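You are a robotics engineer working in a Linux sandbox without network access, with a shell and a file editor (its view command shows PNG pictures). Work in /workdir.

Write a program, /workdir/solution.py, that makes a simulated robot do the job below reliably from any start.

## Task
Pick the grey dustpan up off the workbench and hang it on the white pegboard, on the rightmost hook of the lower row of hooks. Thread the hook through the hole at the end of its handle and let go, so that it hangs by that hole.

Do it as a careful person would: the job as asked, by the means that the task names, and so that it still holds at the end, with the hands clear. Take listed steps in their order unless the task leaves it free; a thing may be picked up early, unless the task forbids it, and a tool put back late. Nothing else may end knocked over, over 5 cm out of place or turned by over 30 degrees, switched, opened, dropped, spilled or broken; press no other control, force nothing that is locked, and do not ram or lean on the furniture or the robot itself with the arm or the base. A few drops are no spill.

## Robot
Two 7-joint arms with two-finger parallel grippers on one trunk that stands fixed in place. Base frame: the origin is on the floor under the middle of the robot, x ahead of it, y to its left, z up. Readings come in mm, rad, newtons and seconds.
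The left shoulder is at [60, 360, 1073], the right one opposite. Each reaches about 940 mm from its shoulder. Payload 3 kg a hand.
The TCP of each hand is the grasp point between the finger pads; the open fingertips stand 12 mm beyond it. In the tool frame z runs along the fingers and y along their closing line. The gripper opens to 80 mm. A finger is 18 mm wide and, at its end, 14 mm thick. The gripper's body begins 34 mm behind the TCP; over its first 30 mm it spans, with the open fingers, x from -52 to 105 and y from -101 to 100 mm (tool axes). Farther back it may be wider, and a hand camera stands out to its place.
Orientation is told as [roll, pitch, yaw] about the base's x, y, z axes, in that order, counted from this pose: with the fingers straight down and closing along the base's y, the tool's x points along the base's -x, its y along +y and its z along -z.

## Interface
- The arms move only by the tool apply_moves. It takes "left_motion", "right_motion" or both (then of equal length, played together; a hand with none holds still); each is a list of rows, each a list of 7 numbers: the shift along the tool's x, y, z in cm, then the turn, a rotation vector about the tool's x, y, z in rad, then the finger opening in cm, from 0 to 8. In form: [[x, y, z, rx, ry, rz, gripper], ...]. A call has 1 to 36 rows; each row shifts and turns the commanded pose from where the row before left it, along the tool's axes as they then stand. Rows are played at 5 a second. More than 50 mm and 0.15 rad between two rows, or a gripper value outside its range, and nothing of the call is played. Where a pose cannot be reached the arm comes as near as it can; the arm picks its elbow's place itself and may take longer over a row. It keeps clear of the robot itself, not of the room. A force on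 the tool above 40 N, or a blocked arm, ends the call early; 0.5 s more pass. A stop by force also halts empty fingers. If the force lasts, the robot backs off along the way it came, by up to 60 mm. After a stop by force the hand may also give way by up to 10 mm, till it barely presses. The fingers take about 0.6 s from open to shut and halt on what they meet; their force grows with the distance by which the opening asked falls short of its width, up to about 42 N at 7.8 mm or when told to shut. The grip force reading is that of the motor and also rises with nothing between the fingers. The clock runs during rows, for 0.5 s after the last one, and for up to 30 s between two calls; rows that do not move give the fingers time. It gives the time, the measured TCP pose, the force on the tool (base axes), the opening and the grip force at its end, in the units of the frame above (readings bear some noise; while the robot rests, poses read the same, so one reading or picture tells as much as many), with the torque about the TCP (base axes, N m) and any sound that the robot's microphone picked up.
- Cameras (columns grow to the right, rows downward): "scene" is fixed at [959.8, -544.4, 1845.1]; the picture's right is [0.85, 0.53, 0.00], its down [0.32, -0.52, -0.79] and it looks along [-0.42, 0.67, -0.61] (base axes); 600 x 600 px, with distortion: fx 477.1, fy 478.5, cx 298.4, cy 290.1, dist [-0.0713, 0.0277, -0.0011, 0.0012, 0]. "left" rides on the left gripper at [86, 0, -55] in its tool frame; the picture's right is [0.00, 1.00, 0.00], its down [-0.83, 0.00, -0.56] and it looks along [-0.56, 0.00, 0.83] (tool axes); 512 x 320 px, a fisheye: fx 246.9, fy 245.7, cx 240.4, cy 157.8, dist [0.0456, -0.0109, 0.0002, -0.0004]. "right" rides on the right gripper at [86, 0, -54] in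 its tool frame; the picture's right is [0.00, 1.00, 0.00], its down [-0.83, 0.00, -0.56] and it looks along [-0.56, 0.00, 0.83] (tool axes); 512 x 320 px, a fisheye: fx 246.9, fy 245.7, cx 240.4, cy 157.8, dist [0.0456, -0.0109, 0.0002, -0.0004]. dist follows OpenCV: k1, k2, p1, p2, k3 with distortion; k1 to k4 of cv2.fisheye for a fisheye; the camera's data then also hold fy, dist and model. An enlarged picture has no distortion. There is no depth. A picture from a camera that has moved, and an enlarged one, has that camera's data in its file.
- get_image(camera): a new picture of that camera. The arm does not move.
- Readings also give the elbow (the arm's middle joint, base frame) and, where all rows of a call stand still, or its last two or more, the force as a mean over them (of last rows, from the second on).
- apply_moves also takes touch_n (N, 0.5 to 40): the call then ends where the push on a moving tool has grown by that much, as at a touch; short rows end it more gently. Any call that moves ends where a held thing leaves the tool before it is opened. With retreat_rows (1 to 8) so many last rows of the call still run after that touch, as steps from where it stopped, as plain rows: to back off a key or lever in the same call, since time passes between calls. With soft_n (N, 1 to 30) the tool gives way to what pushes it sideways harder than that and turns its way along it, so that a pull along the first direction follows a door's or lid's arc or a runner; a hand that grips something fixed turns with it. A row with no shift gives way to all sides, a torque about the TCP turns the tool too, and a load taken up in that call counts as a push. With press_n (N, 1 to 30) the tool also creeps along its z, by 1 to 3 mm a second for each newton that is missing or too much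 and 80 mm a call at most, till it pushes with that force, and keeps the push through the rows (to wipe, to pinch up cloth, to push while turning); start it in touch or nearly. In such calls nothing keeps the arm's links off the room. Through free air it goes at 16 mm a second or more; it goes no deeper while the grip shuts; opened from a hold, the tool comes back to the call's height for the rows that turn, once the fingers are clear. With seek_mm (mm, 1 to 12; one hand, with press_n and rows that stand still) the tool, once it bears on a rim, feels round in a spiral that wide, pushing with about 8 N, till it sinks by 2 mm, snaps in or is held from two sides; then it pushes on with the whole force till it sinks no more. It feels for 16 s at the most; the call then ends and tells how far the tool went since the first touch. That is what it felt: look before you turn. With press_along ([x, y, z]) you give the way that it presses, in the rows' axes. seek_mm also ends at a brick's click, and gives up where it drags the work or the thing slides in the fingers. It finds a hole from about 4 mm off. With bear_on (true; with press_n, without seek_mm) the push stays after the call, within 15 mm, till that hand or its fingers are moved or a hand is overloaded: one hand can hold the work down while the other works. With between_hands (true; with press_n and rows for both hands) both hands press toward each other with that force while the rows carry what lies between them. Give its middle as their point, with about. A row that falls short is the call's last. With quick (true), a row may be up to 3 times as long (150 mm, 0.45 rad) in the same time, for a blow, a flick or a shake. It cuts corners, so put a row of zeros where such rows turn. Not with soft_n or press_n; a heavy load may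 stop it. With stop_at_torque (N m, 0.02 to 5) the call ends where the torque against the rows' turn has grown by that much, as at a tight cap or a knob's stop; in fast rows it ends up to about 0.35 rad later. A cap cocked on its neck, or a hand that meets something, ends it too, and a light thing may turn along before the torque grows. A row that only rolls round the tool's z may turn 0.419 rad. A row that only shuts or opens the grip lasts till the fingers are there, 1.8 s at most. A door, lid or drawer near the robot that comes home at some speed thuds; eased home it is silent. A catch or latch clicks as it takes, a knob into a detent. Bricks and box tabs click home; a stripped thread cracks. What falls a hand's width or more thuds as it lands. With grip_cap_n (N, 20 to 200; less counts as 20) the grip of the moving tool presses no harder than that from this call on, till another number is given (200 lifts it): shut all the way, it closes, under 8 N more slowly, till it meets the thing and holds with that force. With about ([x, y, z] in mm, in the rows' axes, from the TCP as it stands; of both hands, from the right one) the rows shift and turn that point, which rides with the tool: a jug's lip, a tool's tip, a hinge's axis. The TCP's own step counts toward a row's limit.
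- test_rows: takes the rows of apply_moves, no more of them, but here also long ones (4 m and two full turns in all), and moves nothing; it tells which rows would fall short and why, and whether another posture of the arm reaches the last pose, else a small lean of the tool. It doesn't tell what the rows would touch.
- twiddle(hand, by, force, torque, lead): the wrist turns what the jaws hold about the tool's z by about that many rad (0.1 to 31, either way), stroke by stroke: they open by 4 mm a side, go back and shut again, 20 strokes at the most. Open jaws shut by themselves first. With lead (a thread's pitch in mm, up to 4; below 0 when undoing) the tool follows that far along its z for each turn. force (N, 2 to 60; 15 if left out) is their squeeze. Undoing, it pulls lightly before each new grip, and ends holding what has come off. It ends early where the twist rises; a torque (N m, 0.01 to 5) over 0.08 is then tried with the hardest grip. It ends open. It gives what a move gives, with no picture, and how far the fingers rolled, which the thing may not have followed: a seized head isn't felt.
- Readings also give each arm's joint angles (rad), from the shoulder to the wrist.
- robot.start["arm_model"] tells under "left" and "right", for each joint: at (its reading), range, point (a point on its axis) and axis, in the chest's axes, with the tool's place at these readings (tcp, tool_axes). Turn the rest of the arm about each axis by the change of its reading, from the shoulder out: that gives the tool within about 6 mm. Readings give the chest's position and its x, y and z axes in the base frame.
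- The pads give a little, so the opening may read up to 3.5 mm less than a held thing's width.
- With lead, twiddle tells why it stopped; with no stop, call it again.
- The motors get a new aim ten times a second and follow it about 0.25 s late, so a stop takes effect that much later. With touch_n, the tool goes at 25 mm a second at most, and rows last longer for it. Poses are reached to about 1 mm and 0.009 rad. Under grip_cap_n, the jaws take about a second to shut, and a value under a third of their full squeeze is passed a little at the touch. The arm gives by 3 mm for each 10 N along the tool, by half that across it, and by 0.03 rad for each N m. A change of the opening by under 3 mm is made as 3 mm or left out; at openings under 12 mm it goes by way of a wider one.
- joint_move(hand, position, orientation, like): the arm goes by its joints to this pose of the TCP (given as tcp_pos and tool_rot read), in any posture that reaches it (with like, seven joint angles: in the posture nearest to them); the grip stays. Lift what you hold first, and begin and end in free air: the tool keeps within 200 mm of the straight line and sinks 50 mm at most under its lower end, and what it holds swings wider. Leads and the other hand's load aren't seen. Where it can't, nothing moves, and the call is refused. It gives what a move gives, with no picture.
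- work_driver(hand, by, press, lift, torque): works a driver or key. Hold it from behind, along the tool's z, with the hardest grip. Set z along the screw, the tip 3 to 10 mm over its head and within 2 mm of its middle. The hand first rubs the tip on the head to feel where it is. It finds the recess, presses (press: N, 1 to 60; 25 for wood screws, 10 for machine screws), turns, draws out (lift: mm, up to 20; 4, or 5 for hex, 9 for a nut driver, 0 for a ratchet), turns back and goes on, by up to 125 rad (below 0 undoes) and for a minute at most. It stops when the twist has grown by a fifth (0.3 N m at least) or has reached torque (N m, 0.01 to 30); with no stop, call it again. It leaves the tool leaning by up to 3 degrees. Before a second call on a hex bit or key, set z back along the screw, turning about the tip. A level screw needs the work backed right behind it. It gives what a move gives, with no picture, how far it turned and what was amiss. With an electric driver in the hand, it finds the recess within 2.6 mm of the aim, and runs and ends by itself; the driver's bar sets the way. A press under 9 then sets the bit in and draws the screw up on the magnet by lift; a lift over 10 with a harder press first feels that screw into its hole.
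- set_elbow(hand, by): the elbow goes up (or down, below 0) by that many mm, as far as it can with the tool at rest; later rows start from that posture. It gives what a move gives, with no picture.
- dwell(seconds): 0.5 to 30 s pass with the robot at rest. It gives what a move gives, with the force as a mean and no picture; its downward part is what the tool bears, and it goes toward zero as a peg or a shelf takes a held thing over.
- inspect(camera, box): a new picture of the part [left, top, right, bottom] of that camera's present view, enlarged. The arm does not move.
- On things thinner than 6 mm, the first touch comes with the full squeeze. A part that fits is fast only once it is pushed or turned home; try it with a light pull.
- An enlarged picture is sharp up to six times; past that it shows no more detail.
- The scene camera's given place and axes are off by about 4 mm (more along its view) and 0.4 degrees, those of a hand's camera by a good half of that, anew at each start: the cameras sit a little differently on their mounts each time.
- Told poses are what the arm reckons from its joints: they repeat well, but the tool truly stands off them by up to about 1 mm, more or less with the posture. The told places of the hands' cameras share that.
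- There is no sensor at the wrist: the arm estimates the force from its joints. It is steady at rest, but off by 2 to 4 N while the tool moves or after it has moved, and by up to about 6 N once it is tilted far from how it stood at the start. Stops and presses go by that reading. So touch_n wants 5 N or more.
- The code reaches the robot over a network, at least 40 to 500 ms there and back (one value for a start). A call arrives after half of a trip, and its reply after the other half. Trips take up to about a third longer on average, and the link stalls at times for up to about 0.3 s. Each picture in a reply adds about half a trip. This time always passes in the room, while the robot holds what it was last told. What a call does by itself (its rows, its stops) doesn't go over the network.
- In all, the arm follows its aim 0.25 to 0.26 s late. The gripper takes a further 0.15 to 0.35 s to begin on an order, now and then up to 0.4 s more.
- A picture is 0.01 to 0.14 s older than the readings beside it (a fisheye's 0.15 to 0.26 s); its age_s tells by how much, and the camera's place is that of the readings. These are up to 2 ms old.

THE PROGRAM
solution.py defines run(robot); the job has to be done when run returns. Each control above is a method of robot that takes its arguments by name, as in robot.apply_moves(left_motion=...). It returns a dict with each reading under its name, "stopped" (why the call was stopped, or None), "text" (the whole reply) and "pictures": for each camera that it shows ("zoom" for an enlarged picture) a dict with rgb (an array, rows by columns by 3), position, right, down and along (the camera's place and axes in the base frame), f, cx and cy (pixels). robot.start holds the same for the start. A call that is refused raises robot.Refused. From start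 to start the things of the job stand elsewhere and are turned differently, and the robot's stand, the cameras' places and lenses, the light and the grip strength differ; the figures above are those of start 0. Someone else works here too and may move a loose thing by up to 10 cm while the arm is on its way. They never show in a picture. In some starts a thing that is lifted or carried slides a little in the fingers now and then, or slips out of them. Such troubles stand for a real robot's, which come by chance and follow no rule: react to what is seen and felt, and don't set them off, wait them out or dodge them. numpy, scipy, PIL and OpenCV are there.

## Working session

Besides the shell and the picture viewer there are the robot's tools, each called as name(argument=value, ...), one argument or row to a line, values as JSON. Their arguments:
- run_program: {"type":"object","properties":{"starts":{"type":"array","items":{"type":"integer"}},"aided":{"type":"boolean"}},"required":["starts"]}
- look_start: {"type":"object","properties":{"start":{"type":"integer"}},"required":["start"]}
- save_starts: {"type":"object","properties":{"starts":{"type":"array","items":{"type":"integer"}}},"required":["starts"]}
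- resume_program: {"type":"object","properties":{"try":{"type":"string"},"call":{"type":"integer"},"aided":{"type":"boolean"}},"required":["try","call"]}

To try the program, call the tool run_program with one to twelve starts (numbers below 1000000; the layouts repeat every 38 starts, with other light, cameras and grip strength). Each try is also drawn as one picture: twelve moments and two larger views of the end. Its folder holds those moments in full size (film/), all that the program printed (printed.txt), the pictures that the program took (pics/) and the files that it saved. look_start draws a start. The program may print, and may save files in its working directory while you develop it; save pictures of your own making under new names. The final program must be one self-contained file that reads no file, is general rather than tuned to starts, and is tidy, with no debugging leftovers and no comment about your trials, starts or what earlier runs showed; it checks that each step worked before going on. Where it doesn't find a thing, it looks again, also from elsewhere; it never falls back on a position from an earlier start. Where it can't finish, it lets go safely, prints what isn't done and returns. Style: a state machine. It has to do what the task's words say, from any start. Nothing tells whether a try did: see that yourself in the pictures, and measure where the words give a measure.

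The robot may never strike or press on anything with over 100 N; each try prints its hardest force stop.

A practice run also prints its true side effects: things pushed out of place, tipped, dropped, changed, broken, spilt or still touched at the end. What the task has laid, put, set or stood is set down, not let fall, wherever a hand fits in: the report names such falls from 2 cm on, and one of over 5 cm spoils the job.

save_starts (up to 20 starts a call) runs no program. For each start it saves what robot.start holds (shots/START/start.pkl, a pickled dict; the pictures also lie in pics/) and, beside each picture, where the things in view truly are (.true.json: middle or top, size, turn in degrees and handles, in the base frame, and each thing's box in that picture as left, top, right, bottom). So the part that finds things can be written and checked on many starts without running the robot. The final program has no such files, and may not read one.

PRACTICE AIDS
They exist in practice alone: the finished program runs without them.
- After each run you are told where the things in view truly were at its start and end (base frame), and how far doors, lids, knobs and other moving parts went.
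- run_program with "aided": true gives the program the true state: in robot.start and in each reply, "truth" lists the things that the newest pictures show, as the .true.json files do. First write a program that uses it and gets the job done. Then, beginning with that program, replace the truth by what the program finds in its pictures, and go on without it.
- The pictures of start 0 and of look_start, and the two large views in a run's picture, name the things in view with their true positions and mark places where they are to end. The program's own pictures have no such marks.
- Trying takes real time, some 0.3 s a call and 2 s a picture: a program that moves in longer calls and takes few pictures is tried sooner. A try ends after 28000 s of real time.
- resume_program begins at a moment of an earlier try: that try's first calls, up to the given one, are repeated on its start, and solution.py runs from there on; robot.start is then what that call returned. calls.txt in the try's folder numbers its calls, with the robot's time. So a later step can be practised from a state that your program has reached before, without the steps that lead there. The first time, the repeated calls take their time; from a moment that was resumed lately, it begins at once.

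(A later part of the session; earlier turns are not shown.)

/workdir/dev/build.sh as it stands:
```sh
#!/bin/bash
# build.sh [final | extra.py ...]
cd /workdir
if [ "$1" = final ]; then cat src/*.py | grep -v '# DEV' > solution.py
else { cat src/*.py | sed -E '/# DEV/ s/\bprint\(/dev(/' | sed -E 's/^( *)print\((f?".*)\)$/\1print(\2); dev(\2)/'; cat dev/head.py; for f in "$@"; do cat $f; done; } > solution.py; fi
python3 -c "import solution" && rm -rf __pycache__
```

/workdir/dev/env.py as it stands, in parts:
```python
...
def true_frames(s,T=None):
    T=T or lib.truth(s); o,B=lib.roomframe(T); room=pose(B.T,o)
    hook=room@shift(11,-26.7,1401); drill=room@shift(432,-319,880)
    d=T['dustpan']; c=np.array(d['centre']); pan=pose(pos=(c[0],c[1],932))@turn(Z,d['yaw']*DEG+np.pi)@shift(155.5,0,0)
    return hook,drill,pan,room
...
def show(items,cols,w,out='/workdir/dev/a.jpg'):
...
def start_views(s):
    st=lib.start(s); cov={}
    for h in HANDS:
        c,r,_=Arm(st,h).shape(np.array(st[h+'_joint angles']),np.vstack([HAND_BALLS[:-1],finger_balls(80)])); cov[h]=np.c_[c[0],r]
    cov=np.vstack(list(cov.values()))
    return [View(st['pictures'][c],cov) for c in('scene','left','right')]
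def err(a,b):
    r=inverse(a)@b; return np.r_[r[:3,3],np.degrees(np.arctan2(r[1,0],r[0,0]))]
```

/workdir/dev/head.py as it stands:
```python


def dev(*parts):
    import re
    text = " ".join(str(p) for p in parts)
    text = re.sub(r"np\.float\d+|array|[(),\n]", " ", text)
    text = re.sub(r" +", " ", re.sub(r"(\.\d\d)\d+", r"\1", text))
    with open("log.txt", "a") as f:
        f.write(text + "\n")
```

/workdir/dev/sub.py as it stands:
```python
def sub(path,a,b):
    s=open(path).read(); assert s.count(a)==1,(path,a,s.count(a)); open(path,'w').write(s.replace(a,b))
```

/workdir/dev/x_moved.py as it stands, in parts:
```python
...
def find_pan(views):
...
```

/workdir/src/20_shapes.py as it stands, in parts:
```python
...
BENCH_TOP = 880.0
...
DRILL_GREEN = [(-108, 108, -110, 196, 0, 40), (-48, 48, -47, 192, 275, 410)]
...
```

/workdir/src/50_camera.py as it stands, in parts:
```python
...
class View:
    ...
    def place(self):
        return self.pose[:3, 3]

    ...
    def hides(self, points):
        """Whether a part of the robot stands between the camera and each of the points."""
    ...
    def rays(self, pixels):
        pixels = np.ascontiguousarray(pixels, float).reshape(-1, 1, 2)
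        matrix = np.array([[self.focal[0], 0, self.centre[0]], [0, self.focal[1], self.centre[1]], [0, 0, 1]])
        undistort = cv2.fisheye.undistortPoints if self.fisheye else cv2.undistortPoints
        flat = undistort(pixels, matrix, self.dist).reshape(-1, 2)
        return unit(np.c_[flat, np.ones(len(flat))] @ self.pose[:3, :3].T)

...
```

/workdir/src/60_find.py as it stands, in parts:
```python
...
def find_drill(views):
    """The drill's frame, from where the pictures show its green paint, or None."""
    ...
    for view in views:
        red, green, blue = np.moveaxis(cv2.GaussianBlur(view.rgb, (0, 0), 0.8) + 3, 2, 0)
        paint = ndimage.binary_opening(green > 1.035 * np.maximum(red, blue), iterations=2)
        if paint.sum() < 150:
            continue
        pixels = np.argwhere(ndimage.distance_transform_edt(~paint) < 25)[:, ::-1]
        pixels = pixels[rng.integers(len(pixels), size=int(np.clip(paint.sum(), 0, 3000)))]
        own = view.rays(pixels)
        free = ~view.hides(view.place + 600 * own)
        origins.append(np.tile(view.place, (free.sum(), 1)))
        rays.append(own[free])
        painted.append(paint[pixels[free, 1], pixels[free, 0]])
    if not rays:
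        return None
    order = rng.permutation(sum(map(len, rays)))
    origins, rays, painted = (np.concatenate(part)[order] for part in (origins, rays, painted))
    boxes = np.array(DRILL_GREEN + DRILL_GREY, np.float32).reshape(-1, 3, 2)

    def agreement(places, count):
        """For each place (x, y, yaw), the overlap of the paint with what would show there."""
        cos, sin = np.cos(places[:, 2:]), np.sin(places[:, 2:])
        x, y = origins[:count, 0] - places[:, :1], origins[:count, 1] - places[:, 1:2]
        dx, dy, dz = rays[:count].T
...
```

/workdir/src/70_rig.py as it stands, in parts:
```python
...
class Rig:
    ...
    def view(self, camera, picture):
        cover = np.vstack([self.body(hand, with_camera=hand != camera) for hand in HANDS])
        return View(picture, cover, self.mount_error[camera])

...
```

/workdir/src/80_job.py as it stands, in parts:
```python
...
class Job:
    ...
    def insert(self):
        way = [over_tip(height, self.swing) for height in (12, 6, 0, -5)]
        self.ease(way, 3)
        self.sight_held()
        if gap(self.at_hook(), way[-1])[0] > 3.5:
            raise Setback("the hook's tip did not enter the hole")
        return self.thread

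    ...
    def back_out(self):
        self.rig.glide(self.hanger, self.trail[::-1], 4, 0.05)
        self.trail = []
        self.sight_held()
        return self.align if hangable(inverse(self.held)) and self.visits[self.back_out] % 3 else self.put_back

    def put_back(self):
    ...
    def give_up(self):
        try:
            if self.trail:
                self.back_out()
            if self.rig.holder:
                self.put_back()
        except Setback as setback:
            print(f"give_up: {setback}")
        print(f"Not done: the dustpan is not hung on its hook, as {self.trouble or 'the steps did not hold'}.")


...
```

```bash
cd /workdir; python3 dev/sum.py 030 | cut -c1-330; for s in 81 114 118; do echo "-- $s"; grep -E "^fake|^found|^== (seek_pan|plan)|^propped" runs/030_start$s/log.txt | cut -c1-110 | tr '\n' '|' | cut -c1-1500; echo; done; for s in 78 81; do grep -E "^pick|^squeeze|^dropped" runs/030_start$s/log.txt | cut -c1-130; done
```

```text
77 F39 dr 0.7 hk 3 0.55 mg 25 ly 0.35 mv 4 held 0.7 lean [20, 20] tr 40.0 sg [0.42, 0.39] hm 2.0 ins [0.9, -6.28, 14.06] thF 2 hang [0.62] {'plan': 2, 'reach': 2} stops 1 ref 0 OK
78 F34 dr 0.79 hk 3 0.54 mg 25 ly 0.38 mv 1 held 0.74 lean [20, 20] tr 40.0 sg [0.37, 0.41] hm 0.3 ins [0.22, -6.17, 14.24] thF 7 hang [0.67] {'plan': 3, 'reach': 3, 'seek_pan': 2, 'grasp': 2, 'lift': 2} stops 0 ref 0 OK
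81 F41 dr 0.75 hk 3 0.53 mg 25 ly 0.21 mv 9 held 0.72 lean [20, 20] tr 39.0 sg [0.48, 0.46] hm 1.5 ins [0.03, -6.58, 13.57] thF 3 hang [0.61] {'plan': 4, 'reach': 4, 'seek_pan': 7, 'grasp': 3, 'lift': 3, 'recover': 2} stops 1 ref 0 OK
88 F37 dr 0.76 hk 3 0.67 mg 25 ly 0.22 mv 5 held 0.71 lean [20, 20] tr 40.0 sg [0.5, 0.49] hm 0.4 ins [-0.09, -6.16, 14.21] thF 4 hang [0.61] {'plan': 2, 'reach': 2} stops 0 ref 0 OK
114 F41 dr 0.69 hk 3 0.57 mg 25 ly 0.26 mv 6 held 0.7 lean [28, 28] tr 40.0 sg [0.45, 0.45] hm 0.9 ins [-0.28, -5.76, 13.9] thF 4 hang [0.63] {'plan': 2, 'reach': 2, 'seek_pan': 3} stops 0 ref 0 OK
117 F30 dr 0.75 hk 3 0.54 mg 25 ly 0.35 mv 3 held 0.73 lean [20, 20] tr 40.0 sg [0.36, 0.32] hm 1.6 ins [0.14, -6.12, 13.71] thF 3 hang [0.63] {'plan': 2, 'reach': 2} stops 1 ref 0 OK
118 F31 dr 0.71 hk 3 0.51 mg 25 ly 0.23 mv 7 held 0.69 lean [21, 20] tr 40.0 sg [0.33, 0.37] hm 2.3 ins [0.53, -6.09, 13.69] thF 10 hang [0.6] {'plan': 2, 'reach': 2, 'seek_pan': 5} stops 0 ref 0 OK
146 F21 dr 0.74 hk 3 0.58 mg 13 ly 0.39 mv 0 held 0.72 lean [21, 20] tr 40.0 sg [0.36, 0.35, 0.32] hm 2.1 ins [0.06, -5.62, 14.39] thF 5 hang [0.6] {'plan': 2, 'reach': 2} stops 1 ref 0 OK
-- 81
propped [0.74 0.43 0.49] -0.09 14.32 0.01 [-0.23 -0.4 ]|found [ 662.27 -120.58 930.03]|== plan 57.9|fake 53.66 0.17 [4]|== seek_pan 78.0|propped [0.57 0.29 0.62] -0.19 17.25 0.02 [1.4 0.19]|found [ 660.99 -119.28 927.46]|== seek_pan 79.4|propped [0.41 0.48 0.66] -0.11 13.30 0.04 [2.61 0.49]|found [ 662.34 -119.75 926.9 ]|== seek_pan 93.6|propped [0.41 0.42 0.66] -0.12 13.40 0.04 [2.56 0.28]|found [ 662.89 -120.05 927.12]|== seek_pan 100.5|propped [0.73 0.43 0.49] 0.17 15.62 0.02 [-0.33 -0.39]|found [ 664.66 -121.09 929.1 ]|== seek_pan 113.6|propped [0.5 0.38 0.55] -0.02 16.85 0.05 [2.66 0.14]|found [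 661.32 -120.91 929.94]|== plan 122.1|== seek_pan 163.2|propped [0.56 0.36 0.63] 0.07 10.72 0.02 [1.45 0.25]|found [ 659.9 -122.19 932.8 ]|== plan 164.3|== seek_pan 197.8|propped [0.57 0.35 0.66] -0.03 16.91 0.02 [1.51 0.35]|found [ 665.12 -113.87 927.36]|== plan 198.8|

-- 114
propped [0.24 0.74 0.7 ] 0.01 4.33 0.01 [-1.1 0.11]|found [ 533.14 -153.55 927.28]|== plan 83.4|fake 25.13 0.22 [2]|== seek_pan 107.8|propped [0.38 0.76 0.32] 0.08 3.59 0.02 [ 0.76 -0.47]|found [ 538.37 -150.6 931.53]|== seek_pan 110.8|propped [0.33 0.79 0.44] -0.03 1.89 0.00 [0.37 0.14]|found [ 536.97 -149.89 927.67]|== seek_pan 130.8|propped [0.34 0.75 0.45] -0.05 2.64 0.00 [0.42 0.2 ]|found [ 536.43 -149.49 926.96]|== plan 139.0|

-- 118
propped [0.71 0.73 0.73] 0.02 2.63 0.01 [-0.77 0.1 ]|found [ 750.12 -200.15 924.12]|== plan 67.8|fake 51.35 0.03 [4]|== seek_pan 94.0|propped [0.4 0.58 0.7 ] 0.03 5.17 0.02 [0.79 1.06]|found [ 751.67 -195.09 928.03]|== seek_pan 96.0|propped [0.59 0.73 0.59] 0.04 2.71 0.01 [-0.64 0.5 ]|found [ 750.89 -201.14 926.19]|== seek_pan 115.7|propped [0.48 0.57 0.57] -0.16 16.55 0.05 [2.94 1.67]|found [ 751.1 -197.1 927.89]|== seek_pan 127.8|propped [0.48 0.73 0.64] 0.00 0.24 0.00 [-0.1 0.16]|found [ 752.2 -196.83 928.45]|== seek_pan 139.7|propped [0.58 0.5 0.5 ] -0.21 19.66 0.06 [ 3.48 -0.27]|found [ 751.16 -198.35 927.22]|== plan 150.5|

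squeeze 0.0 26.6 [-0.6 4.1 -1.8]
pick 30.92 25.0 -75.0 19.99 19.99 19.95 [ 1.15 0.4 0.01 1.6 -0.7 1.37 -1.15] [ 0.84 -0.3 -0.24 1.68 -0.89 1.63 -1.64]
pick 30.92 25.0 -75.0 19.99 19.99 19.95 [ 1.15 0.4 0.01 1.6 -0.7 1.37 -1.15] [ 0.84 -0.3 -0.24 1.68 -0.89 1.63 -1.64]
pick 32.52 25.0 -75.0 19.99 19.99 19.95 [ 1.01 0.29 0.04 1.76 -0.74 1.27 -1.18] [ 0.77 -0.3 -0.19 1.68 -0.88 1.62 -1.65]
squeeze 22.1 33.6 [-1.1 1. -0.1]
dropped: time_s: 103.8 left_tcp_pos: [485.5 -108.3 966.2] left_tool_rot: [0.00 0.51 -2.50] left_ft_force: [-1.0 0.5 0.4] left_ft_t
pick 32.47 25.0 -75.0 19.99 19.99 19.95 [ 1. 0.3 0.05 1.75 -0.75 1.28 -1.17] [ 0.77 -0.3 -0.19 1.68 -0.88 1.62 -1.65]
squeeze 22.1 34.3 [-1.2 1.2 0.4]
squeeze 0.0 31.2 [ 0.3 -0.7 1.3]
pick 0.96 0.92 -75.0 19.99 19.99 0.0 [-0.03 0.56 0.78 1.78 -0.82 0.78 -2.11] [-0.33 -0.38 0.28 1.81 -0.53 1.16 -2.08]
pick 29.97 25.0 -75.0 19.99 19.99 0.0 [-0.09 0.41 0.83 2. -0.75 0.64 -2.23] [-0.35 -0.38 0.3 1.81 -0.52 1.15 -2.09]
pick 29.97 25.0 -75.0 19.99 19.99 0.0 [-0.09 0.41 0.83 2. -0.75 0.64 -2.23] [-0.35 -0.38 0.3 1.81 -0.52 1.15 -2.09]
pick 29.57 25.0 -75.0 19.99 19.99 0.0 [ 0.34 0.5 0.48 1.75 -0.64 0.75 -2.09] [-0.1 -0.36 0.11 1.8 -0.62 1.2 -2.03]
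squeeze 22.0 40.7 [ 2.4 -0.4 -0.3]
dropped: time_s: 153.5 left_tcp_pos: [593.5 -109.6 983.8] left_tool_rot: [-0.00 0.35 3.01] left_ft_force: [1.0 0.1 -3.1] left_ft_t
pick 32.01 25.0 -75.0 19.99 19.99 0.0 [ 0.34 0.49 0.48 1.75 -0.64 0.75 -2.09] [-0.1 -0.36 0.11 1.8 -0.62 1.2 -2.03]
squeeze 22.0 41.2 [-0.2 0.4 -2.4]
dropped: time_s: 188.1 left_tcp_pos: [593.5 -109.5 984.5] left_tool_rot: [0.0 0.34 3.01] left_ft_force: [0.3 1.6 -1.8] left_ft_tor
pick 31.98 25.0 -75.0 19.99 19.99 0.0 [ 0.33 0.5 0.47 1.75 -0.64 0.74 -2.09] [-0.1 -0.36 0.11 1.8 -0.62 1.2 -2.03]
squeeze 22.0 41.3 [ 0.2 0.2 -0.9]
```

View /workdir/runs/030_start118/film.png

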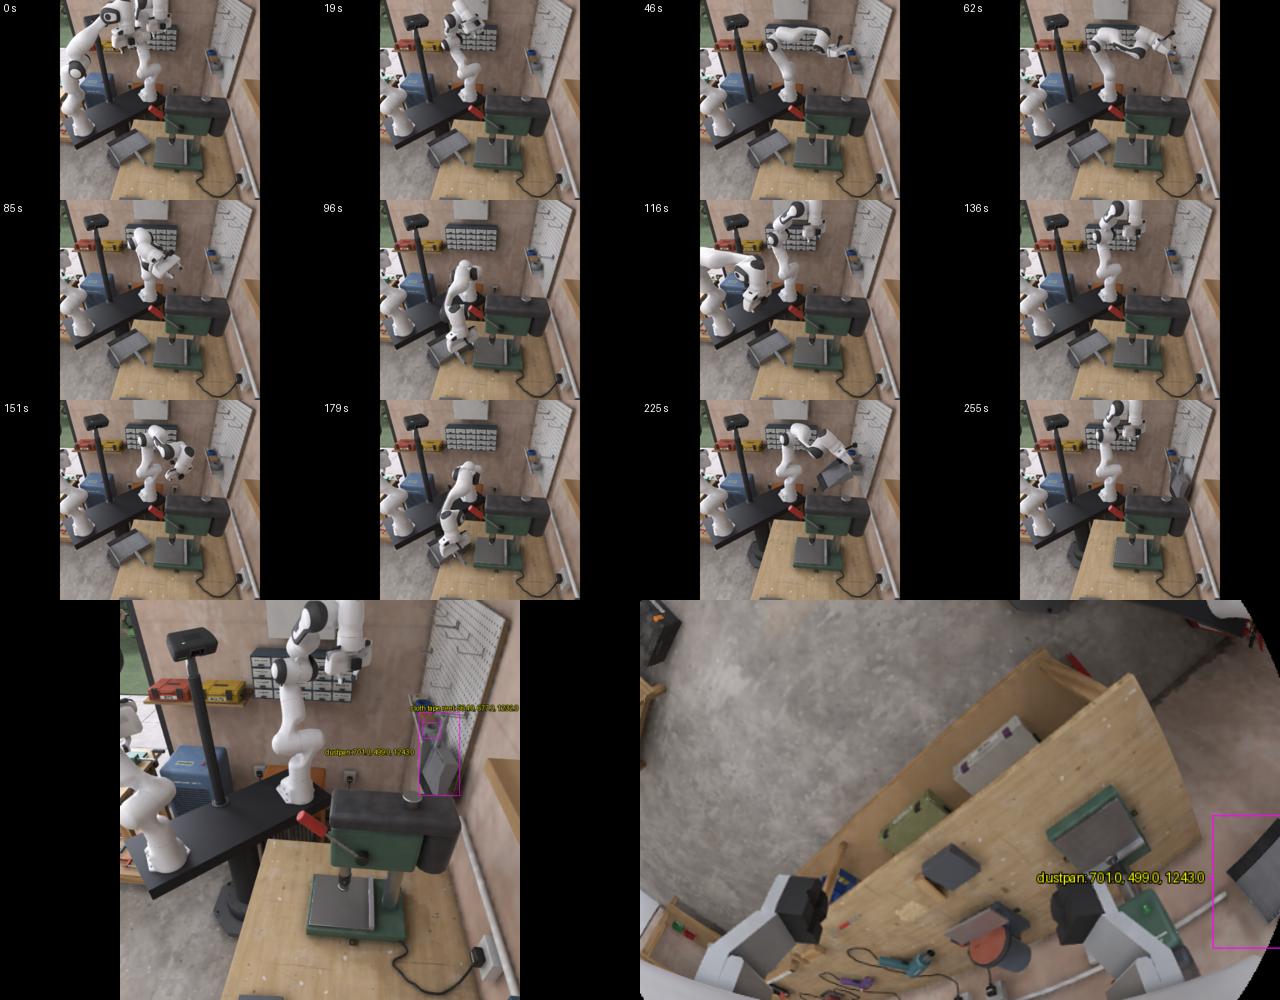

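```bash
cd /workdir && for s in 77 81 117 146; do echo "-- $s"; grep -B2 -A2 "stopped:" runs/030_start$s/log.txt | cut -c1-220; done; sed -n '/== plan/,/== carry/p' runs/030_start146/log.txt | cut -c1-200 | head -50
```

```text
-- 77
bearing -10 55 174.99
bearing 35 25 194.99
swing stopped: None [-1.55 -0.53 1.36 1.78 -1.26 1.16 -1.41] [-1.68 -0.89 1.24 1.82 -0.88 0.88 -1.55]
hook [0.69 0.55 0.67] [ 2.65 -0.14 -2.67 -0. -0.83 -2.12 -0.42 -0. -0. 0. 0.1 -0. 0.11 -0.3 -0.02 -0.06 0.21 0.02 -0.05]
hook at [ 651.02 537.88 1401.6 ] [ 0. 0. -44.96]
-- 81
bearing -10 55 174.99
bearing 35 25 195.00
swing stopped: None [-1.53 -0.46 1.41 1.78 -1.33 1.22 -1.39] [-1.69 -0.89 1.25 1.82 -0.87 0.88 -1.55]
hook [0.7 0.53 0.66] [-3.88 0.58 2.27 0.01 1.41 -0.25 -0.36 -0. 0. -0. 0.11 -0.01 -0.29 0.02 -0.01 0.16 -0.13 0.03 0.13]
hook at [ 651.13 538.87 1402.56] [ 0. 0. -44.89]
-- 117
bearing -10 55 174.99
bearing 35 25 195.0
swing stopped: None [-1.76 -0.68 1.51 1.62 -1.07 1.14 -1.49] [-1.78 -0.86 1.39 1.65 -0.86 1.01 -1.57]
hook [0.71 0.54 0.67] [-0.03 -1.93 -0.9 -0. 0.56 -0.95 -1.45 -0. 0. -0. 0.15 0. -0.21 -0.18 -0.05 -0.05 0.03 0.04 0.26]
hook at [ 686.53 502.9 1401.16] [ 0. 0. -45.01]
-- 146
lying [0.67 0.77] 0.71
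moved 0.26 0.00 
stopped: stopped in row 5 left hand : the force on the tool changed by as much as was asked; the commanded pose now lies on the row's line as far along as the tool got 5.32 0.00
squeeze 22.0 20.6 [1.6 1.8 5.2]
== lift 95.5
== plan 54.4
pick 29.57 25.0 -75.0 19.99 19.99 46.04 [ 0.11 0.1 0.95 2. -1.23 1.5 -1.08] [-0.31 -0.34 0.19 1.96 -0.99 0.78 -1.75]
fake 39.34 0.14 [0]
pick 29.57 25.0 -75.0 19.99 19.99 46.04 [ 0.11 0.1 0.95 2. -1.23 1.5 -1.08] [-0.31 -0.34 0.19 1.96 -0.99 0.78 -1.75]
== reach 54.4
lying [0.16 0.22] 0.20
reach: the dustpan is no longer where it was
== seek_pan 71.0
[ [0.45 0.74 0.67] [0.24 0.25 0.38] [0.28 0.53 0.36] [0.17 0.32 0.23] [0.18 0.36 0.44] ]
propped [0.68 0.51 0.68] 0.01 4.56 0.00 [0.06 0.38]
found [672.59 127.41 934.87]
== plan 72.4
pick 17.59 12.94 -75.0 19.99 19.99 46.04 [-0.13 -0.24 0.95 2.25 -1.15 1.03 -1.19] [-0.49 -0.35 0.33 1.97 -0.91 0.74 -1.79]
== reach 72.4
lying [0.67 0.84] 0.73
moved 0.39 0.00 
== grasp 84.3
lying [0.67 0.77] 0.71
moved 0.26 0.00 
stopped: stopped in row 5 left hand : the force on the tool changed by as much as was asked; the commanded pose now lies on the row's line as far along as the tool got 5.32 0.00
squeeze 22.0 20.6 [1.6 1.8 5.2]
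== lift 95.5
held 0.73
 grip [-74.41 -0.39 -2.8 ] lean 20.74 hole [ 265.05 -454.69 -190.94] F [-0.72 5.37 1.3 ] lag [ 0.13 0.52 -1.02]
== carry 101.6
```

save_starts(
  starts=[106,200,201,202,203,204,205,206,207,208,209,210,211,212,213,214,215,216,217,218],
)

```text
shots/106: start.pkl, pics/000_scene.true.json, pics/000_right.true.json, pics/000_left.true.json
shots/200: start.pkl, pics/000_scene.true.json, pics/000_right.true.json, pics/000_left.true.json
shots/201: start.pkl, pics/000_scene.true.json, pics/000_right.true.json, pics/000_left.true.json
shots/202: start.pkl, pics/000_scene.true.json, pics/000_right.true.json, pics/000_left.true.json
shots/203: start.pkl, pics/000_scene.true.json, pics/000_right.true.json, pics/000_left.true.json
shots/204: start.pkl, pics/000_scene.true.json, pics/000_right.true.json, pics/000_left.true.json
shots/205: start.pkl, pics/000_scene.true.json, pics/000_right.true.json, pics/000_left.true.json
shots/206: start.pkl, pics/000_scene.true.json, pics/000_right.true.json, pics/000_left.true.json
shots/207: start.pkl, pics/000_scene.true.json, pics/000_right.true.json, pics/000_left.true.json
shots/208: start.pkl, pics/000_scene.true.json, pics/000_right.true.json, pics/000_left.true.json
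shots/209: start.pkl, pics/000_scene.true.json, pics/000_right.true.json, pics/000_left.true.json
shots/210: start.pkl, pics/000_scene.true.json, pics/000_right.true.json, pics/000_left.true.json
shots/211: start.pkl, pics/000_scene.true.json, pics/000_right.true.json, pics/000_left.true.json
shots/212: start.pkl, pics/000_scene.true.json, pics/000_right.true.json, pics/000_left.true.json
shots/213: start.pkl, pics/000_scene.true.json, pics/000_right.true.json, pics/000_left.true.json
shots/214: start.pkl, pics/000_scene.true.json, pics/000_right.true.json, pics/000_left.true.json
shots/215: start.pkl, pics/000_scene.true.json, pics/000_right.true.json, pics/000_left.true.json
shots/216: start.pkl, pics/000_scene.true.json, pics/000_right.true.json, pics/000_left.true.json
shots/217: start.pkl, pics/000_scene.true.json, pics/000_right.true.json, pics/000_left.true.json
shots/218: start.pkl, pics/000_scene.true.json, pics/000_right.true.json, pics/000_left.true.json
```

save_starts(
  starts=[219,220,221,222,223,224,225,226,227,228,229,230,231,232,233,234,235,236,237,238],
)

```text
shots/219: start.pkl, pics/000_scene.true.json, pics/000_right.true.json, pics/000_left.true.json
shots/220: start.pkl, pics/000_scene.true.json, pics/000_right.true.json, pics/000_left.true.json
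shots/221: start.pkl, pics/000_scene.true.json, pics/000_right.true.json, pics/000_left.true.json
shots/222: start.pkl, pics/000_scene.true.json, pics/000_right.true.json, pics/000_left.true.json
shots/223: start.pkl, pics/000_scene.true.json, pics/000_right.true.json, pics/000_left.true.json
shots/224: start.pkl, pics/000_scene.true.json, pics/000_right.true.json, pics/000_left.true.json
shots/225: start.pkl, pics/000_scene.true.json, pics/000_right.true.json, pics/000_left.true.json
shots/226: start.pkl, pics/000_scene.true.json, pics/000_right.true.json, pics/000_left.true.json
shots/227: start.pkl, pics/000_scene.true.json, pics/000_right.true.json, pics/000_left.true.json
shots/228: start.pkl, pics/000_scene.true.json, pics/000_right.true.json, pics/000_left.true.json
shots/229: start.pkl, pics/000_scene.true.json, pics/000_right.true.json, pics/000_left.true.json
shots/230: start.pkl, pics/000_scene.true.json, pics/000_right.true.json, pics/000_left.true.json
shots/231: start.pkl, pics/000_scene.true.json, pics/000_right.true.json, pics/000_left.true.json
shots/232: start.pkl, pics/000_scene.true.json, pics/000_right.true.json, pics/000_left.true.json
shots/233: start.pkl, pics/000_scene.true.json, pics/000_right.true.json, pics/000_left.true.json
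shots/234: start.pkl, pics/000_scene.true.json, pics/000_right.true.json, pics/000_left.true.json
shots/235: start.pkl, pics/000_scene.true.json, pics/000_right.true.json, pics/000_left.true.json
shots/236: start.pkl, pics/000_scene.true.json, pics/000_right.true.json, pics/000_left.true.json
shots/237: start.pkl, pics/000_scene.true.json, pics/000_right.true.json, pics/000_left.true.json
shots/238: start.pkl, pics/000_scene.true.json, pics/000_right.true.json, pics/000_left.true.json
```

save_starts(
  starts=[239,240,241,242,243,244,245,246,247,248,249,250,251,252,253,254,255,256,257,258],
)

```text
shots/239: start.pkl, pics/000_scene.true.json, pics/000_right.true.json, pics/000_left.true.json
shots/240: start.pkl, pics/000_scene.true.json, pics/000_right.true.json, pics/000_left.true.json
shots/241: start.pkl, pics/000_scene.true.json, pics/000_right.true.json, pics/000_left.true.json
shots/242: start.pkl, pics/000_scene.true.json, pics/000_right.true.json, pics/000_left.true.json
shots/243: start.pkl, pics/000_scene.true.json, pics/000_right.true.json, pics/000_left.true.json
shots/244: start.pkl, pics/000_scene.true.json, pics/000_right.true.json, pics/000_left.true.json
shots/245: start.pkl, pics/000_scene.true.json, pics/000_right.true.json, pics/000_left.true.json
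shots/246: start.pkl, pics/000_scene.true.json, pics/000_right.true.json, pics/000_left.true.json
shots/247: start.pkl, pics/000_scene.true.json, pics/000_right.true.json, pics/000_left.true.json
shots/248: start.pkl, pics/000_scene.true.json, pics/000_right.true.json, pics/000_left.true.json
shots/249: start.pkl, pics/000_scene.true.json, pics/000_right.true.json, pics/000_left.true.json
shots/250: start.pkl, pics/000_scene.true.json, pics/000_right.true.json, pics/000_left.true.json
shots/251: start.pkl, pics/000_scene.true.json, pics/000_right.true.json, pics/000_left.true.json
shots/252: start.pkl, pics/000_scene.true.json, pics/000_right.true.json, pics/000_left.true.json
shots/253: start.pkl, pics/000_scene.true.json, pics/000_right.true.json, pics/000_left.true.json
shots/254: start.pkl, pics/000_scene.true.json, pics/000_right.true.json, pics/000_left.true.json
shots/255: start.pkl, pics/000_scene.true.json, pics/000_right.true.json, pics/000_left.true.json
shots/256: start.pkl, pics/000_scene.true.json, pics/000_right.true.json, pics/000_left.true.json
shots/257: start.pkl, pics/000_scene.true.json, pics/000_right.true.json, pics/000_left.true.json
shots/258: start.pkl, pics/000_scene.true.json, pics/000_right.true.json, pics/000_left.true.json
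```

save_starts(
  starts=[259,260,261,262,263,264,265,266,267,268,269,270,271,272,273,274,275,276,277,278],
)

```text
shots/259: start.pkl, pics/000_scene.true.json, pics/000_right.true.json, pics/000_left.true.json
shots/260: start.pkl, pics/000_scene.true.json, pics/000_right.true.json, pics/000_left.true.json
shots/261: start.pkl, pics/000_scene.true.json, pics/000_right.true.json, pics/000_left.true.json
shots/262: start.pkl, pics/000_scene.true.json, pics/000_right.true.json, pics/000_left.true.json
shots/263: start.pkl, pics/000_scene.true.json, pics/000_right.true.json, pics/000_left.true.json
shots/264: start.pkl, pics/000_scene.true.json, pics/000_right.true.json, pics/000_left.true.json
shots/265: start.pkl, pics/000_scene.true.json, pics/000_right.true.json, pics/000_left.true.json
shots/266: start.pkl, pics/000_scene.true.json, pics/000_right.true.json, pics/000_left.true.json
shots/267: start.pkl, pics/000_scene.true.json, pics/000_right.true.json, pics/000_left.true.json
shots/268: start.pkl, pics/000_scene.true.json, pics/000_right.true.json, pics/000_left.true.json
shots/269: start.pkl, pics/000_scene.true.json, pics/000_right.true.json, pics/000_left.true.json
shots/270: start.pkl, pics/000_scene.true.json, pics/000_right.true.json, pics/000_left.true.json
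shots/271: start.pkl, pics/000_scene.true.json, pics/000_right.true.json, pics/000_left.true.json
shots/272: start.pkl, pics/000_scene.true.json, pics/000_right.true.json, pics/000_left.true.json
shots/273: start.pkl, pics/000_scene.true.json, pics/000_right.true.json, pics/000_left.true.json
shots/274: start.pkl, pics/000_scene.true.json, pics/000_right.true.json, pics/000_left.true.json
shots/275: start.pkl, pics/000_scene.true.json, pics/000_right.true.json, pics/000_left.true.json
shots/276: start.pkl, pics/000_scene.true.json, pics/000_right.true.json, pics/000_left.true.json
shots/277: start.pkl, pics/000_scene.true.json, pics/000_right.true.json, pics/000_left.true.json
shots/278: start.pkl, pics/000_scene.true.json, pics/000_right.true.json, pics/000_left.true.json
```

```bash
cd /workdir && cat dev/lib.py | head -40
```

```text
import numpy as np, cv2, pickle
from scipy.spatial.transform import Rotation as Rot
R0=np.diag([-1.,1.,-1.])
def rpy2R(r): return Rot.from_euler('xyz',r).as_matrix()@R0
def R2rpy(R): return Rot.from_matrix(R@R0.T).as_euler('xyz')
def unit(v): v=np.asarray(v,float); return v/np.linalg.norm(v)
class Cam:
    def __init__(s,p):
        s.p=p; s.rgb=p.get('rgb'); s.pos=np.array(p['position'],float)
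        R=np.array([p['right'],p['down'],p['along']],float); u,_,vt=np.linalg.svd(R); s.R=u@vt
        s.K=np.array([[p['f'],0,p['cx']],[0,p.get('fy',p['f']),p['cy']],[0,0,1.]])
        s.model=p.get('model'); s.D=np.array(p['dist'],float) if p.get('dist') is not None else None
    def proj(s,P):
        P=np.asarray(P,float); c=(P-s.pos)@s.R.T
        x,y,z=c[...,0],c[...,1],c[...,2]
        if s.model=='fisheye':
            r=np.hypot(x,y)+1e-12; t=np.arctan2(r,z); k=s.D; t2=t*t
            d=t*(1+t2*(k[0]+t2*(k[1]+t2*(k[2]+t2*k[3]))))/r; a,b=x*d,y*d
        else:
            a,b=x/z,y/z
            if s.D is not None:
                k1,k2,p1,p2,k3=s.D; r2=a*a+b*b; g=1+r2*(k1+r2*(k2+r2*k3))
                a,b=a*g+2*p1*a*b+p2*(r2+2*a*a),b*g+p1*(r2+2*b*b)+2*p2*a*b
        return np.stack([s.K[0,0]*a+s.K[0,2],s.K[1,1]*b+s.K[1,2]],-1)
    def ray(s,uv):
        uv=np.asarray(uv,float).reshape(-1,1,2)
        if s.model=='fisheye': n=cv2.fisheye.undistortPoints(uv,s.K,s.D)
        else: n=cv2.undistortPoints(uv,s.K,s.D)
        n=n.reshape(-1,2); d=np.c_[n,np.ones(len(n))]@s.R
        return d/np.linalg.norm(d,axis=1,keepdims=True)
    def onplane(s,uv,p0,n):
        d=s.ray(uv); t=((np.asarray(p0)-s.pos)@n)/(d@n); return s.pos+d*t[:,None]
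def tri(cams,uvs):
    A=np.zeros((3,3));b=np.zeros(3);ds=[]
    for c,uv in zip(cams,uvs):
        d=c.ray(uv)[0]; M=np.eye(3)-np.outer(d,d); A+=M;b+=M@c.pos;ds.append(M)
    X=np.linalg.solve(A,b); return X,[np.linalg.norm(M@(X-c.pos)) for M,c in zip(ds,cams)]
def loadpic(path):
    import json
    p=json.load(open(path[:-4]+'.json')); p['rgb']=cv2.imread(path)[:,:,::-1].copy(); return p
```

```bash
cd /workdir && cat > dev/t42.py <<'E'
from env import *
import env,io,contextlib,os,re
from multiprocessing import Pool
cv2.setNumThreads(1)
def f(s):
    vs=start_views(s); _,D,P,_=true_frames(s%38); o=io.StringIO()
    with contextlib.redirect_stdout(o): d=find_drill(vs)
    sc=float(o.getvalue().split()[1]) if o.getvalue() else 0; o=io.StringIO()
    with contextlib.redirect_stdout(o): p=find_pan(vs)
    m=re.search(r'propped \[.*?\] (\S+)',o.getvalue())
    return s,sc,err(D,d)[[0,1,3]] if d is not None else np.full(3,np.nan),err(P,p) if p is not None else np.full(4,np.nan),float(m.group(1)) if m else np.nan
if __name__=='__main__':
    S=[int(a) for a in sys.argv[1:]] or sorted(int(os.path.basename(x)) for x in glob.glob('/workdir/shots/*') if os.path.basename(x).isdigit() and int(os.path.basename(x))>37)
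    with Pool(2) as P: R=P.map(f,S)
    for s,sc,d,p,g in R:
        if not (sc>.62 and np.abs(d[:2]).max()<11 and abs(d[2])<3 and np.abs(p[:3]).max()<10 and abs(p[3])<2 and g<.18): print(s,s%38,round(sc,2),d,p,round(g,2))
    print(len(R),'drill std',np.nanstd([r[2] for r in R],0),'pan std',np.nanstd([r[3] for r in R],0))
E
cd dev && OMP_NUM_THREADS=1 python3 t42.py
```

```text
106 30 0.52 [-0.95  3.26  1.3 ] [ 4.47 -6.29  3.39  0.19] -0.03
215 25 0.7 [3.54 3.19 0.48] [ 0.23 -4.91 10.91 -0.07] -0.09
226 36 0.8 [1.76 2.78 1.01] [  2.28  -6.82 -10.15  -1.72] 0.05
234 6 0.53 [ 1.36 -1.16 -0.48] [ 3.22 -2.64 -7.07 -0.42] -0.0
237 9 0.66 [-0.54  1.48  3.21] [ 1.81 -6.65 -5.52 -1.1 ] 0.08
246 18 0.62 [ 6.76  2.66 -0.17] [-3.2   0.04 -5.25 -0.25] 0.01
248 20 0.58 [-3.35  1.98  2.28] [-3.78  1.34 -1.12  0.08] 0.09
80 drill std [3.65 3.51 1.  ] pan std [2.9  3.42 4.08 0.56]
```

```bash
cd /workdir && cat > dev/t43.py <<'E'
from env import *
items=[]
for s in (106,234,248):
    for v in start_views(s):
        red, green, blue = np.moveaxis(cv2.GaussianBlur(v.rgb, (0, 0), 0.8) + 3, 2, 0)
        paint = ndimage.binary_opening(green > 1.035 * np.maximum(red, blue), iterations=2)
        v.rgb=v.rgb.copy(); v.rgb[paint&~ndimage.binary_erosion(paint)]=(255,0,255); items.append((v,str(s)))
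show(items,3,420)
E
cd dev && python3 t43.py
```

```text
(no output)
```

View /workdir/dev/a.jpg

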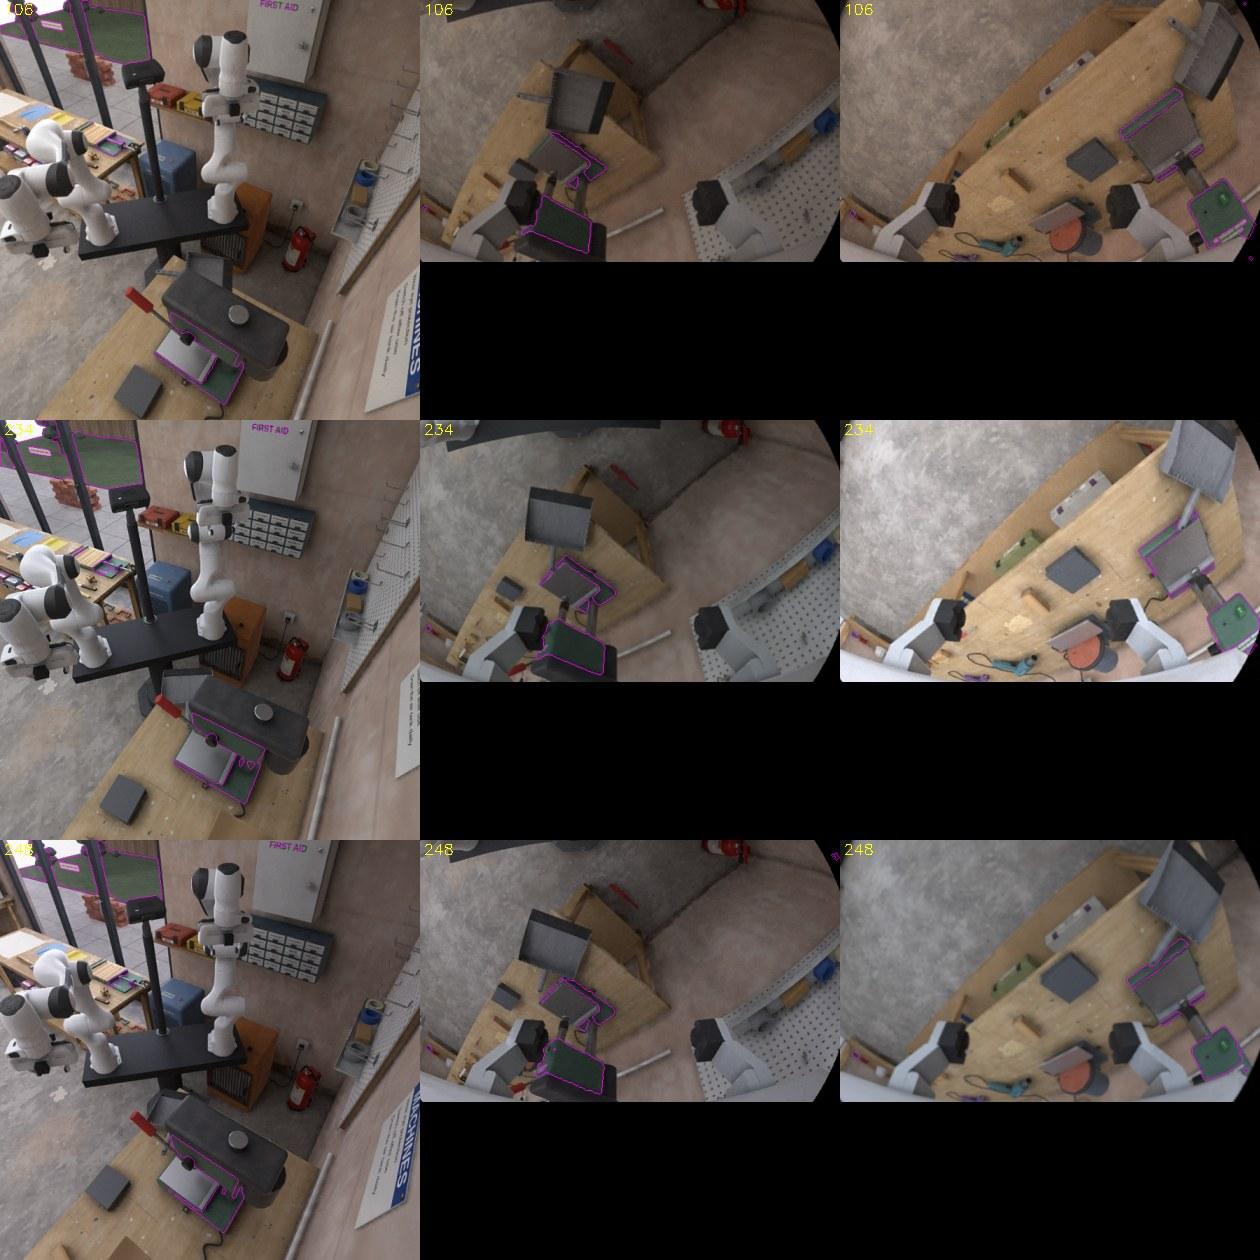

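```bash
cd /workdir && python3 - <<'E'
import sys; sys.path.insert(0,'dev')
from sub import sub
sub('src/60_find.py','''        free = ~view.hides(view.place + 600 * own)
        origins.append(np.tile(view.place, (free.sum(), 1)))
        rays.append(own[free])
        painted.append(paint[pixels[free, 1], pixels[free, 0]])
    if not rays:
        return None
''','''        down_to_head = max(view.place[2] - BENCH_TOP - DRILL_GREEN[1][5], 0) / np.maximum(-own[:, 2], 1e-6)
        kept = (view.place[0] + down_to_head * own[:, 0] > 150) & ~view.hides(view.place + 600 * own)
        origins.append(np.tile(view.place, (kept.sum(), 1)))
        rays.append(own[kept])
        painted.append(paint[pixels[kept, 1], pixels[kept, 0]])
    if sum(part.sum() for part in painted) < 100:
        return None
''')
sub('src/80_job.py','''        try:
            if self.trail:
                self.back_out()
            if self.rig.holder:
                self.put_back()
        except Setback as setback:
            print(f"give_up: {setback}")
''','''        for _ in range(4):
            try:
                if self.trail:
                    self.back_out()
                if self.rig.holder:
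                    self.put_back()
            except Setback as setback:
                print(f"give_up: {setback}")
''')
E
cd dev && OMP_NUM_THREADS=1 python3 t42.py $(seq 0 37) 106 $(seq 200 278)
```

```text
6 6 0.7 [-2.49 13.87  1.23] [ 1.54 -2.08 -5.61 -0.39] -0.44
215 25 0.7 [3.54 3.19 0.48] [ 0.23 -4.91 10.91 -0.07] -0.09
226 36 0.8 [1.76 2.78 1.01] [  2.28  -6.82 -10.15  -1.72] 0.05
237 9 0.66 [-0.54  1.48  3.21] [ 1.81 -6.65 -5.52 -1.1 ] 0.08
118 drill std [3.72 3.55 1.02] pan std [2.87 3.47 3.85 0.53]
```

```bash
cd /workdir && dev/build.sh final && wc -l solution.py && python3 -m pyflakes solution.py 2>&1 | head; awk 'length>120{print NR": "length": "$0}' solution.py; python3 - <<'E'
import ast,re
src=open('/workdir/solution.py').read(); t=ast.parse(src)
names=set()
for n in ast.walk(t):
    if isinstance(n,(ast.FunctionDef,ast.ClassDef)): names.add(n.name)
    elif isinstance(n,ast.Name) and isinstance(n.ctx,ast.Store): names.add(n.id)
    elif isinstance(n,ast.Attribute) and isinstance(n.ctx,ast.Store): names.add(n.attr)
    elif isinstance(n,ast.arg): names.add(n.arg)
print([n for n in names if len(re.findall(r'\b'+n+r'\b',src))<2])
for f in ast.walk(t):
    if isinstance(f,ast.FunctionDef):
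        st={n.id for n in ast.walk(f) if isinstance(n,ast.Name) and isinstance(n.ctx,ast.Store)}|{a.arg for a in f.args.args}
        ld={n.id for n in ast.walk(f) if isinstance(n,ast.Name) and isinstance(n.ctx,ast.Load)}
        u=st-ld-{'_','self'}
        if u: print(f.name,u)
print([f.name for f in ast.walk(t) if isinstance(f,(ast.FunctionDef,ast.ClassDef)) and not ast.get_docstring(f)])
E
grep -n "print(" solution.py; grep -n -i -E "start|trial|run " solution.py | grep -E "#|\"\"\""
```

```text
1862 solution.py
python3.13: No module named pyflakes
718: 121:     parts = [edge([(x, -120, PAN_FLOOR + z), (x, 120, PAN_FLOOR + z)], step) for x, z in ((PAN_LIP, 1), (PAN_RUBBER, 3))]
755: 123:     response = np.max([cv2.GaussianBlur(grey, (0, 0), 2.2 * s) - cv2.GaussianBlur(grey, (0, 0), s) for s in (1.4, 2.4)], 0)
909: 136:         places = np.vstack([places, np.repeat(places, 20, 0) + rng.normal(size=(20 * len(places), 3)) * (spread, spread, spread / 130)])
995: 127:     start = likeliest(PAN_FROM_AFAR, views, [flat @ pose(pos=step) @ on_lip(tilt) for step in lattice(steps, steps, [0])], 2.5)
1011: 122:     propped = max((fit_propped_pan(flat[0], views, tilt * DEG) for tilt in range(3, 16, 3)), key=lambda fit: fit[1].sum())
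1154: 122:         return self.follow(hand, np.vstack([between(a, b, step, angle) for a, b in zip(corners, corners[1:])]), **options)
[]
['unit', 'pose', 'shift', 'turn', 'inverse', 'apply', 'rotvec', 'orthonormal', 'lattice', 'balls', 'lean_of', 'before_hook', 'threading', 'finger_balls', 'doubled', 'share_met', 'handle_outline', 'ring', 'hole_outline', 'tray_outline', 'hook_outline', 'on_bench', 'other', 'entry_swing', 'run', '__init__', 'tools', '__init__', 'clearance', 'margin', '__init__', 'place', 'slopes', 'project', 'rays', 'inside', 'shows', 'frames', 'misses', 'frames', 'frames', 'fit', 'filled', 'frames', '__init__', 'tool', 'joints', 'width', 'force', 'note', 'rest', 'open_to', 'view', 'picture', 'enlarge', '__init__', 'carrying_margin', '__init__', 'run', 'after_setback', 'route', 'park', 'study_bench', 'survey', 'seek_board', 'get_ready', 'choose_hook', 'measure_hook', 'seek_pan', 'plan', 'reach', 'grasp', 'slide', 'lift', 'carry', 'align', 'insert', 'thread', 'let_go', 'check', 'finish', 'recover', 'back_out', 'put_back', 'give_up', 'apart', 'cost', 'clear']
1496:                print(f"{state.__name__}: {setback}")
1806:        print("check: the dustpan does not hang on the hook")
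1813:            print(f"finish: {setback}")
1814:        print("Done: the dustpan hangs by its hole on the rightmost hook of the lower row.")
1857:                print(f"give_up: {setback}")
1858:        print(f"Not done: the dustpan is not hung on its hook, as {self.trouble or 'the steps did not hold'}.")
418:        """The knots of a path from start to goal that keeps clear of everything, or None."""
```

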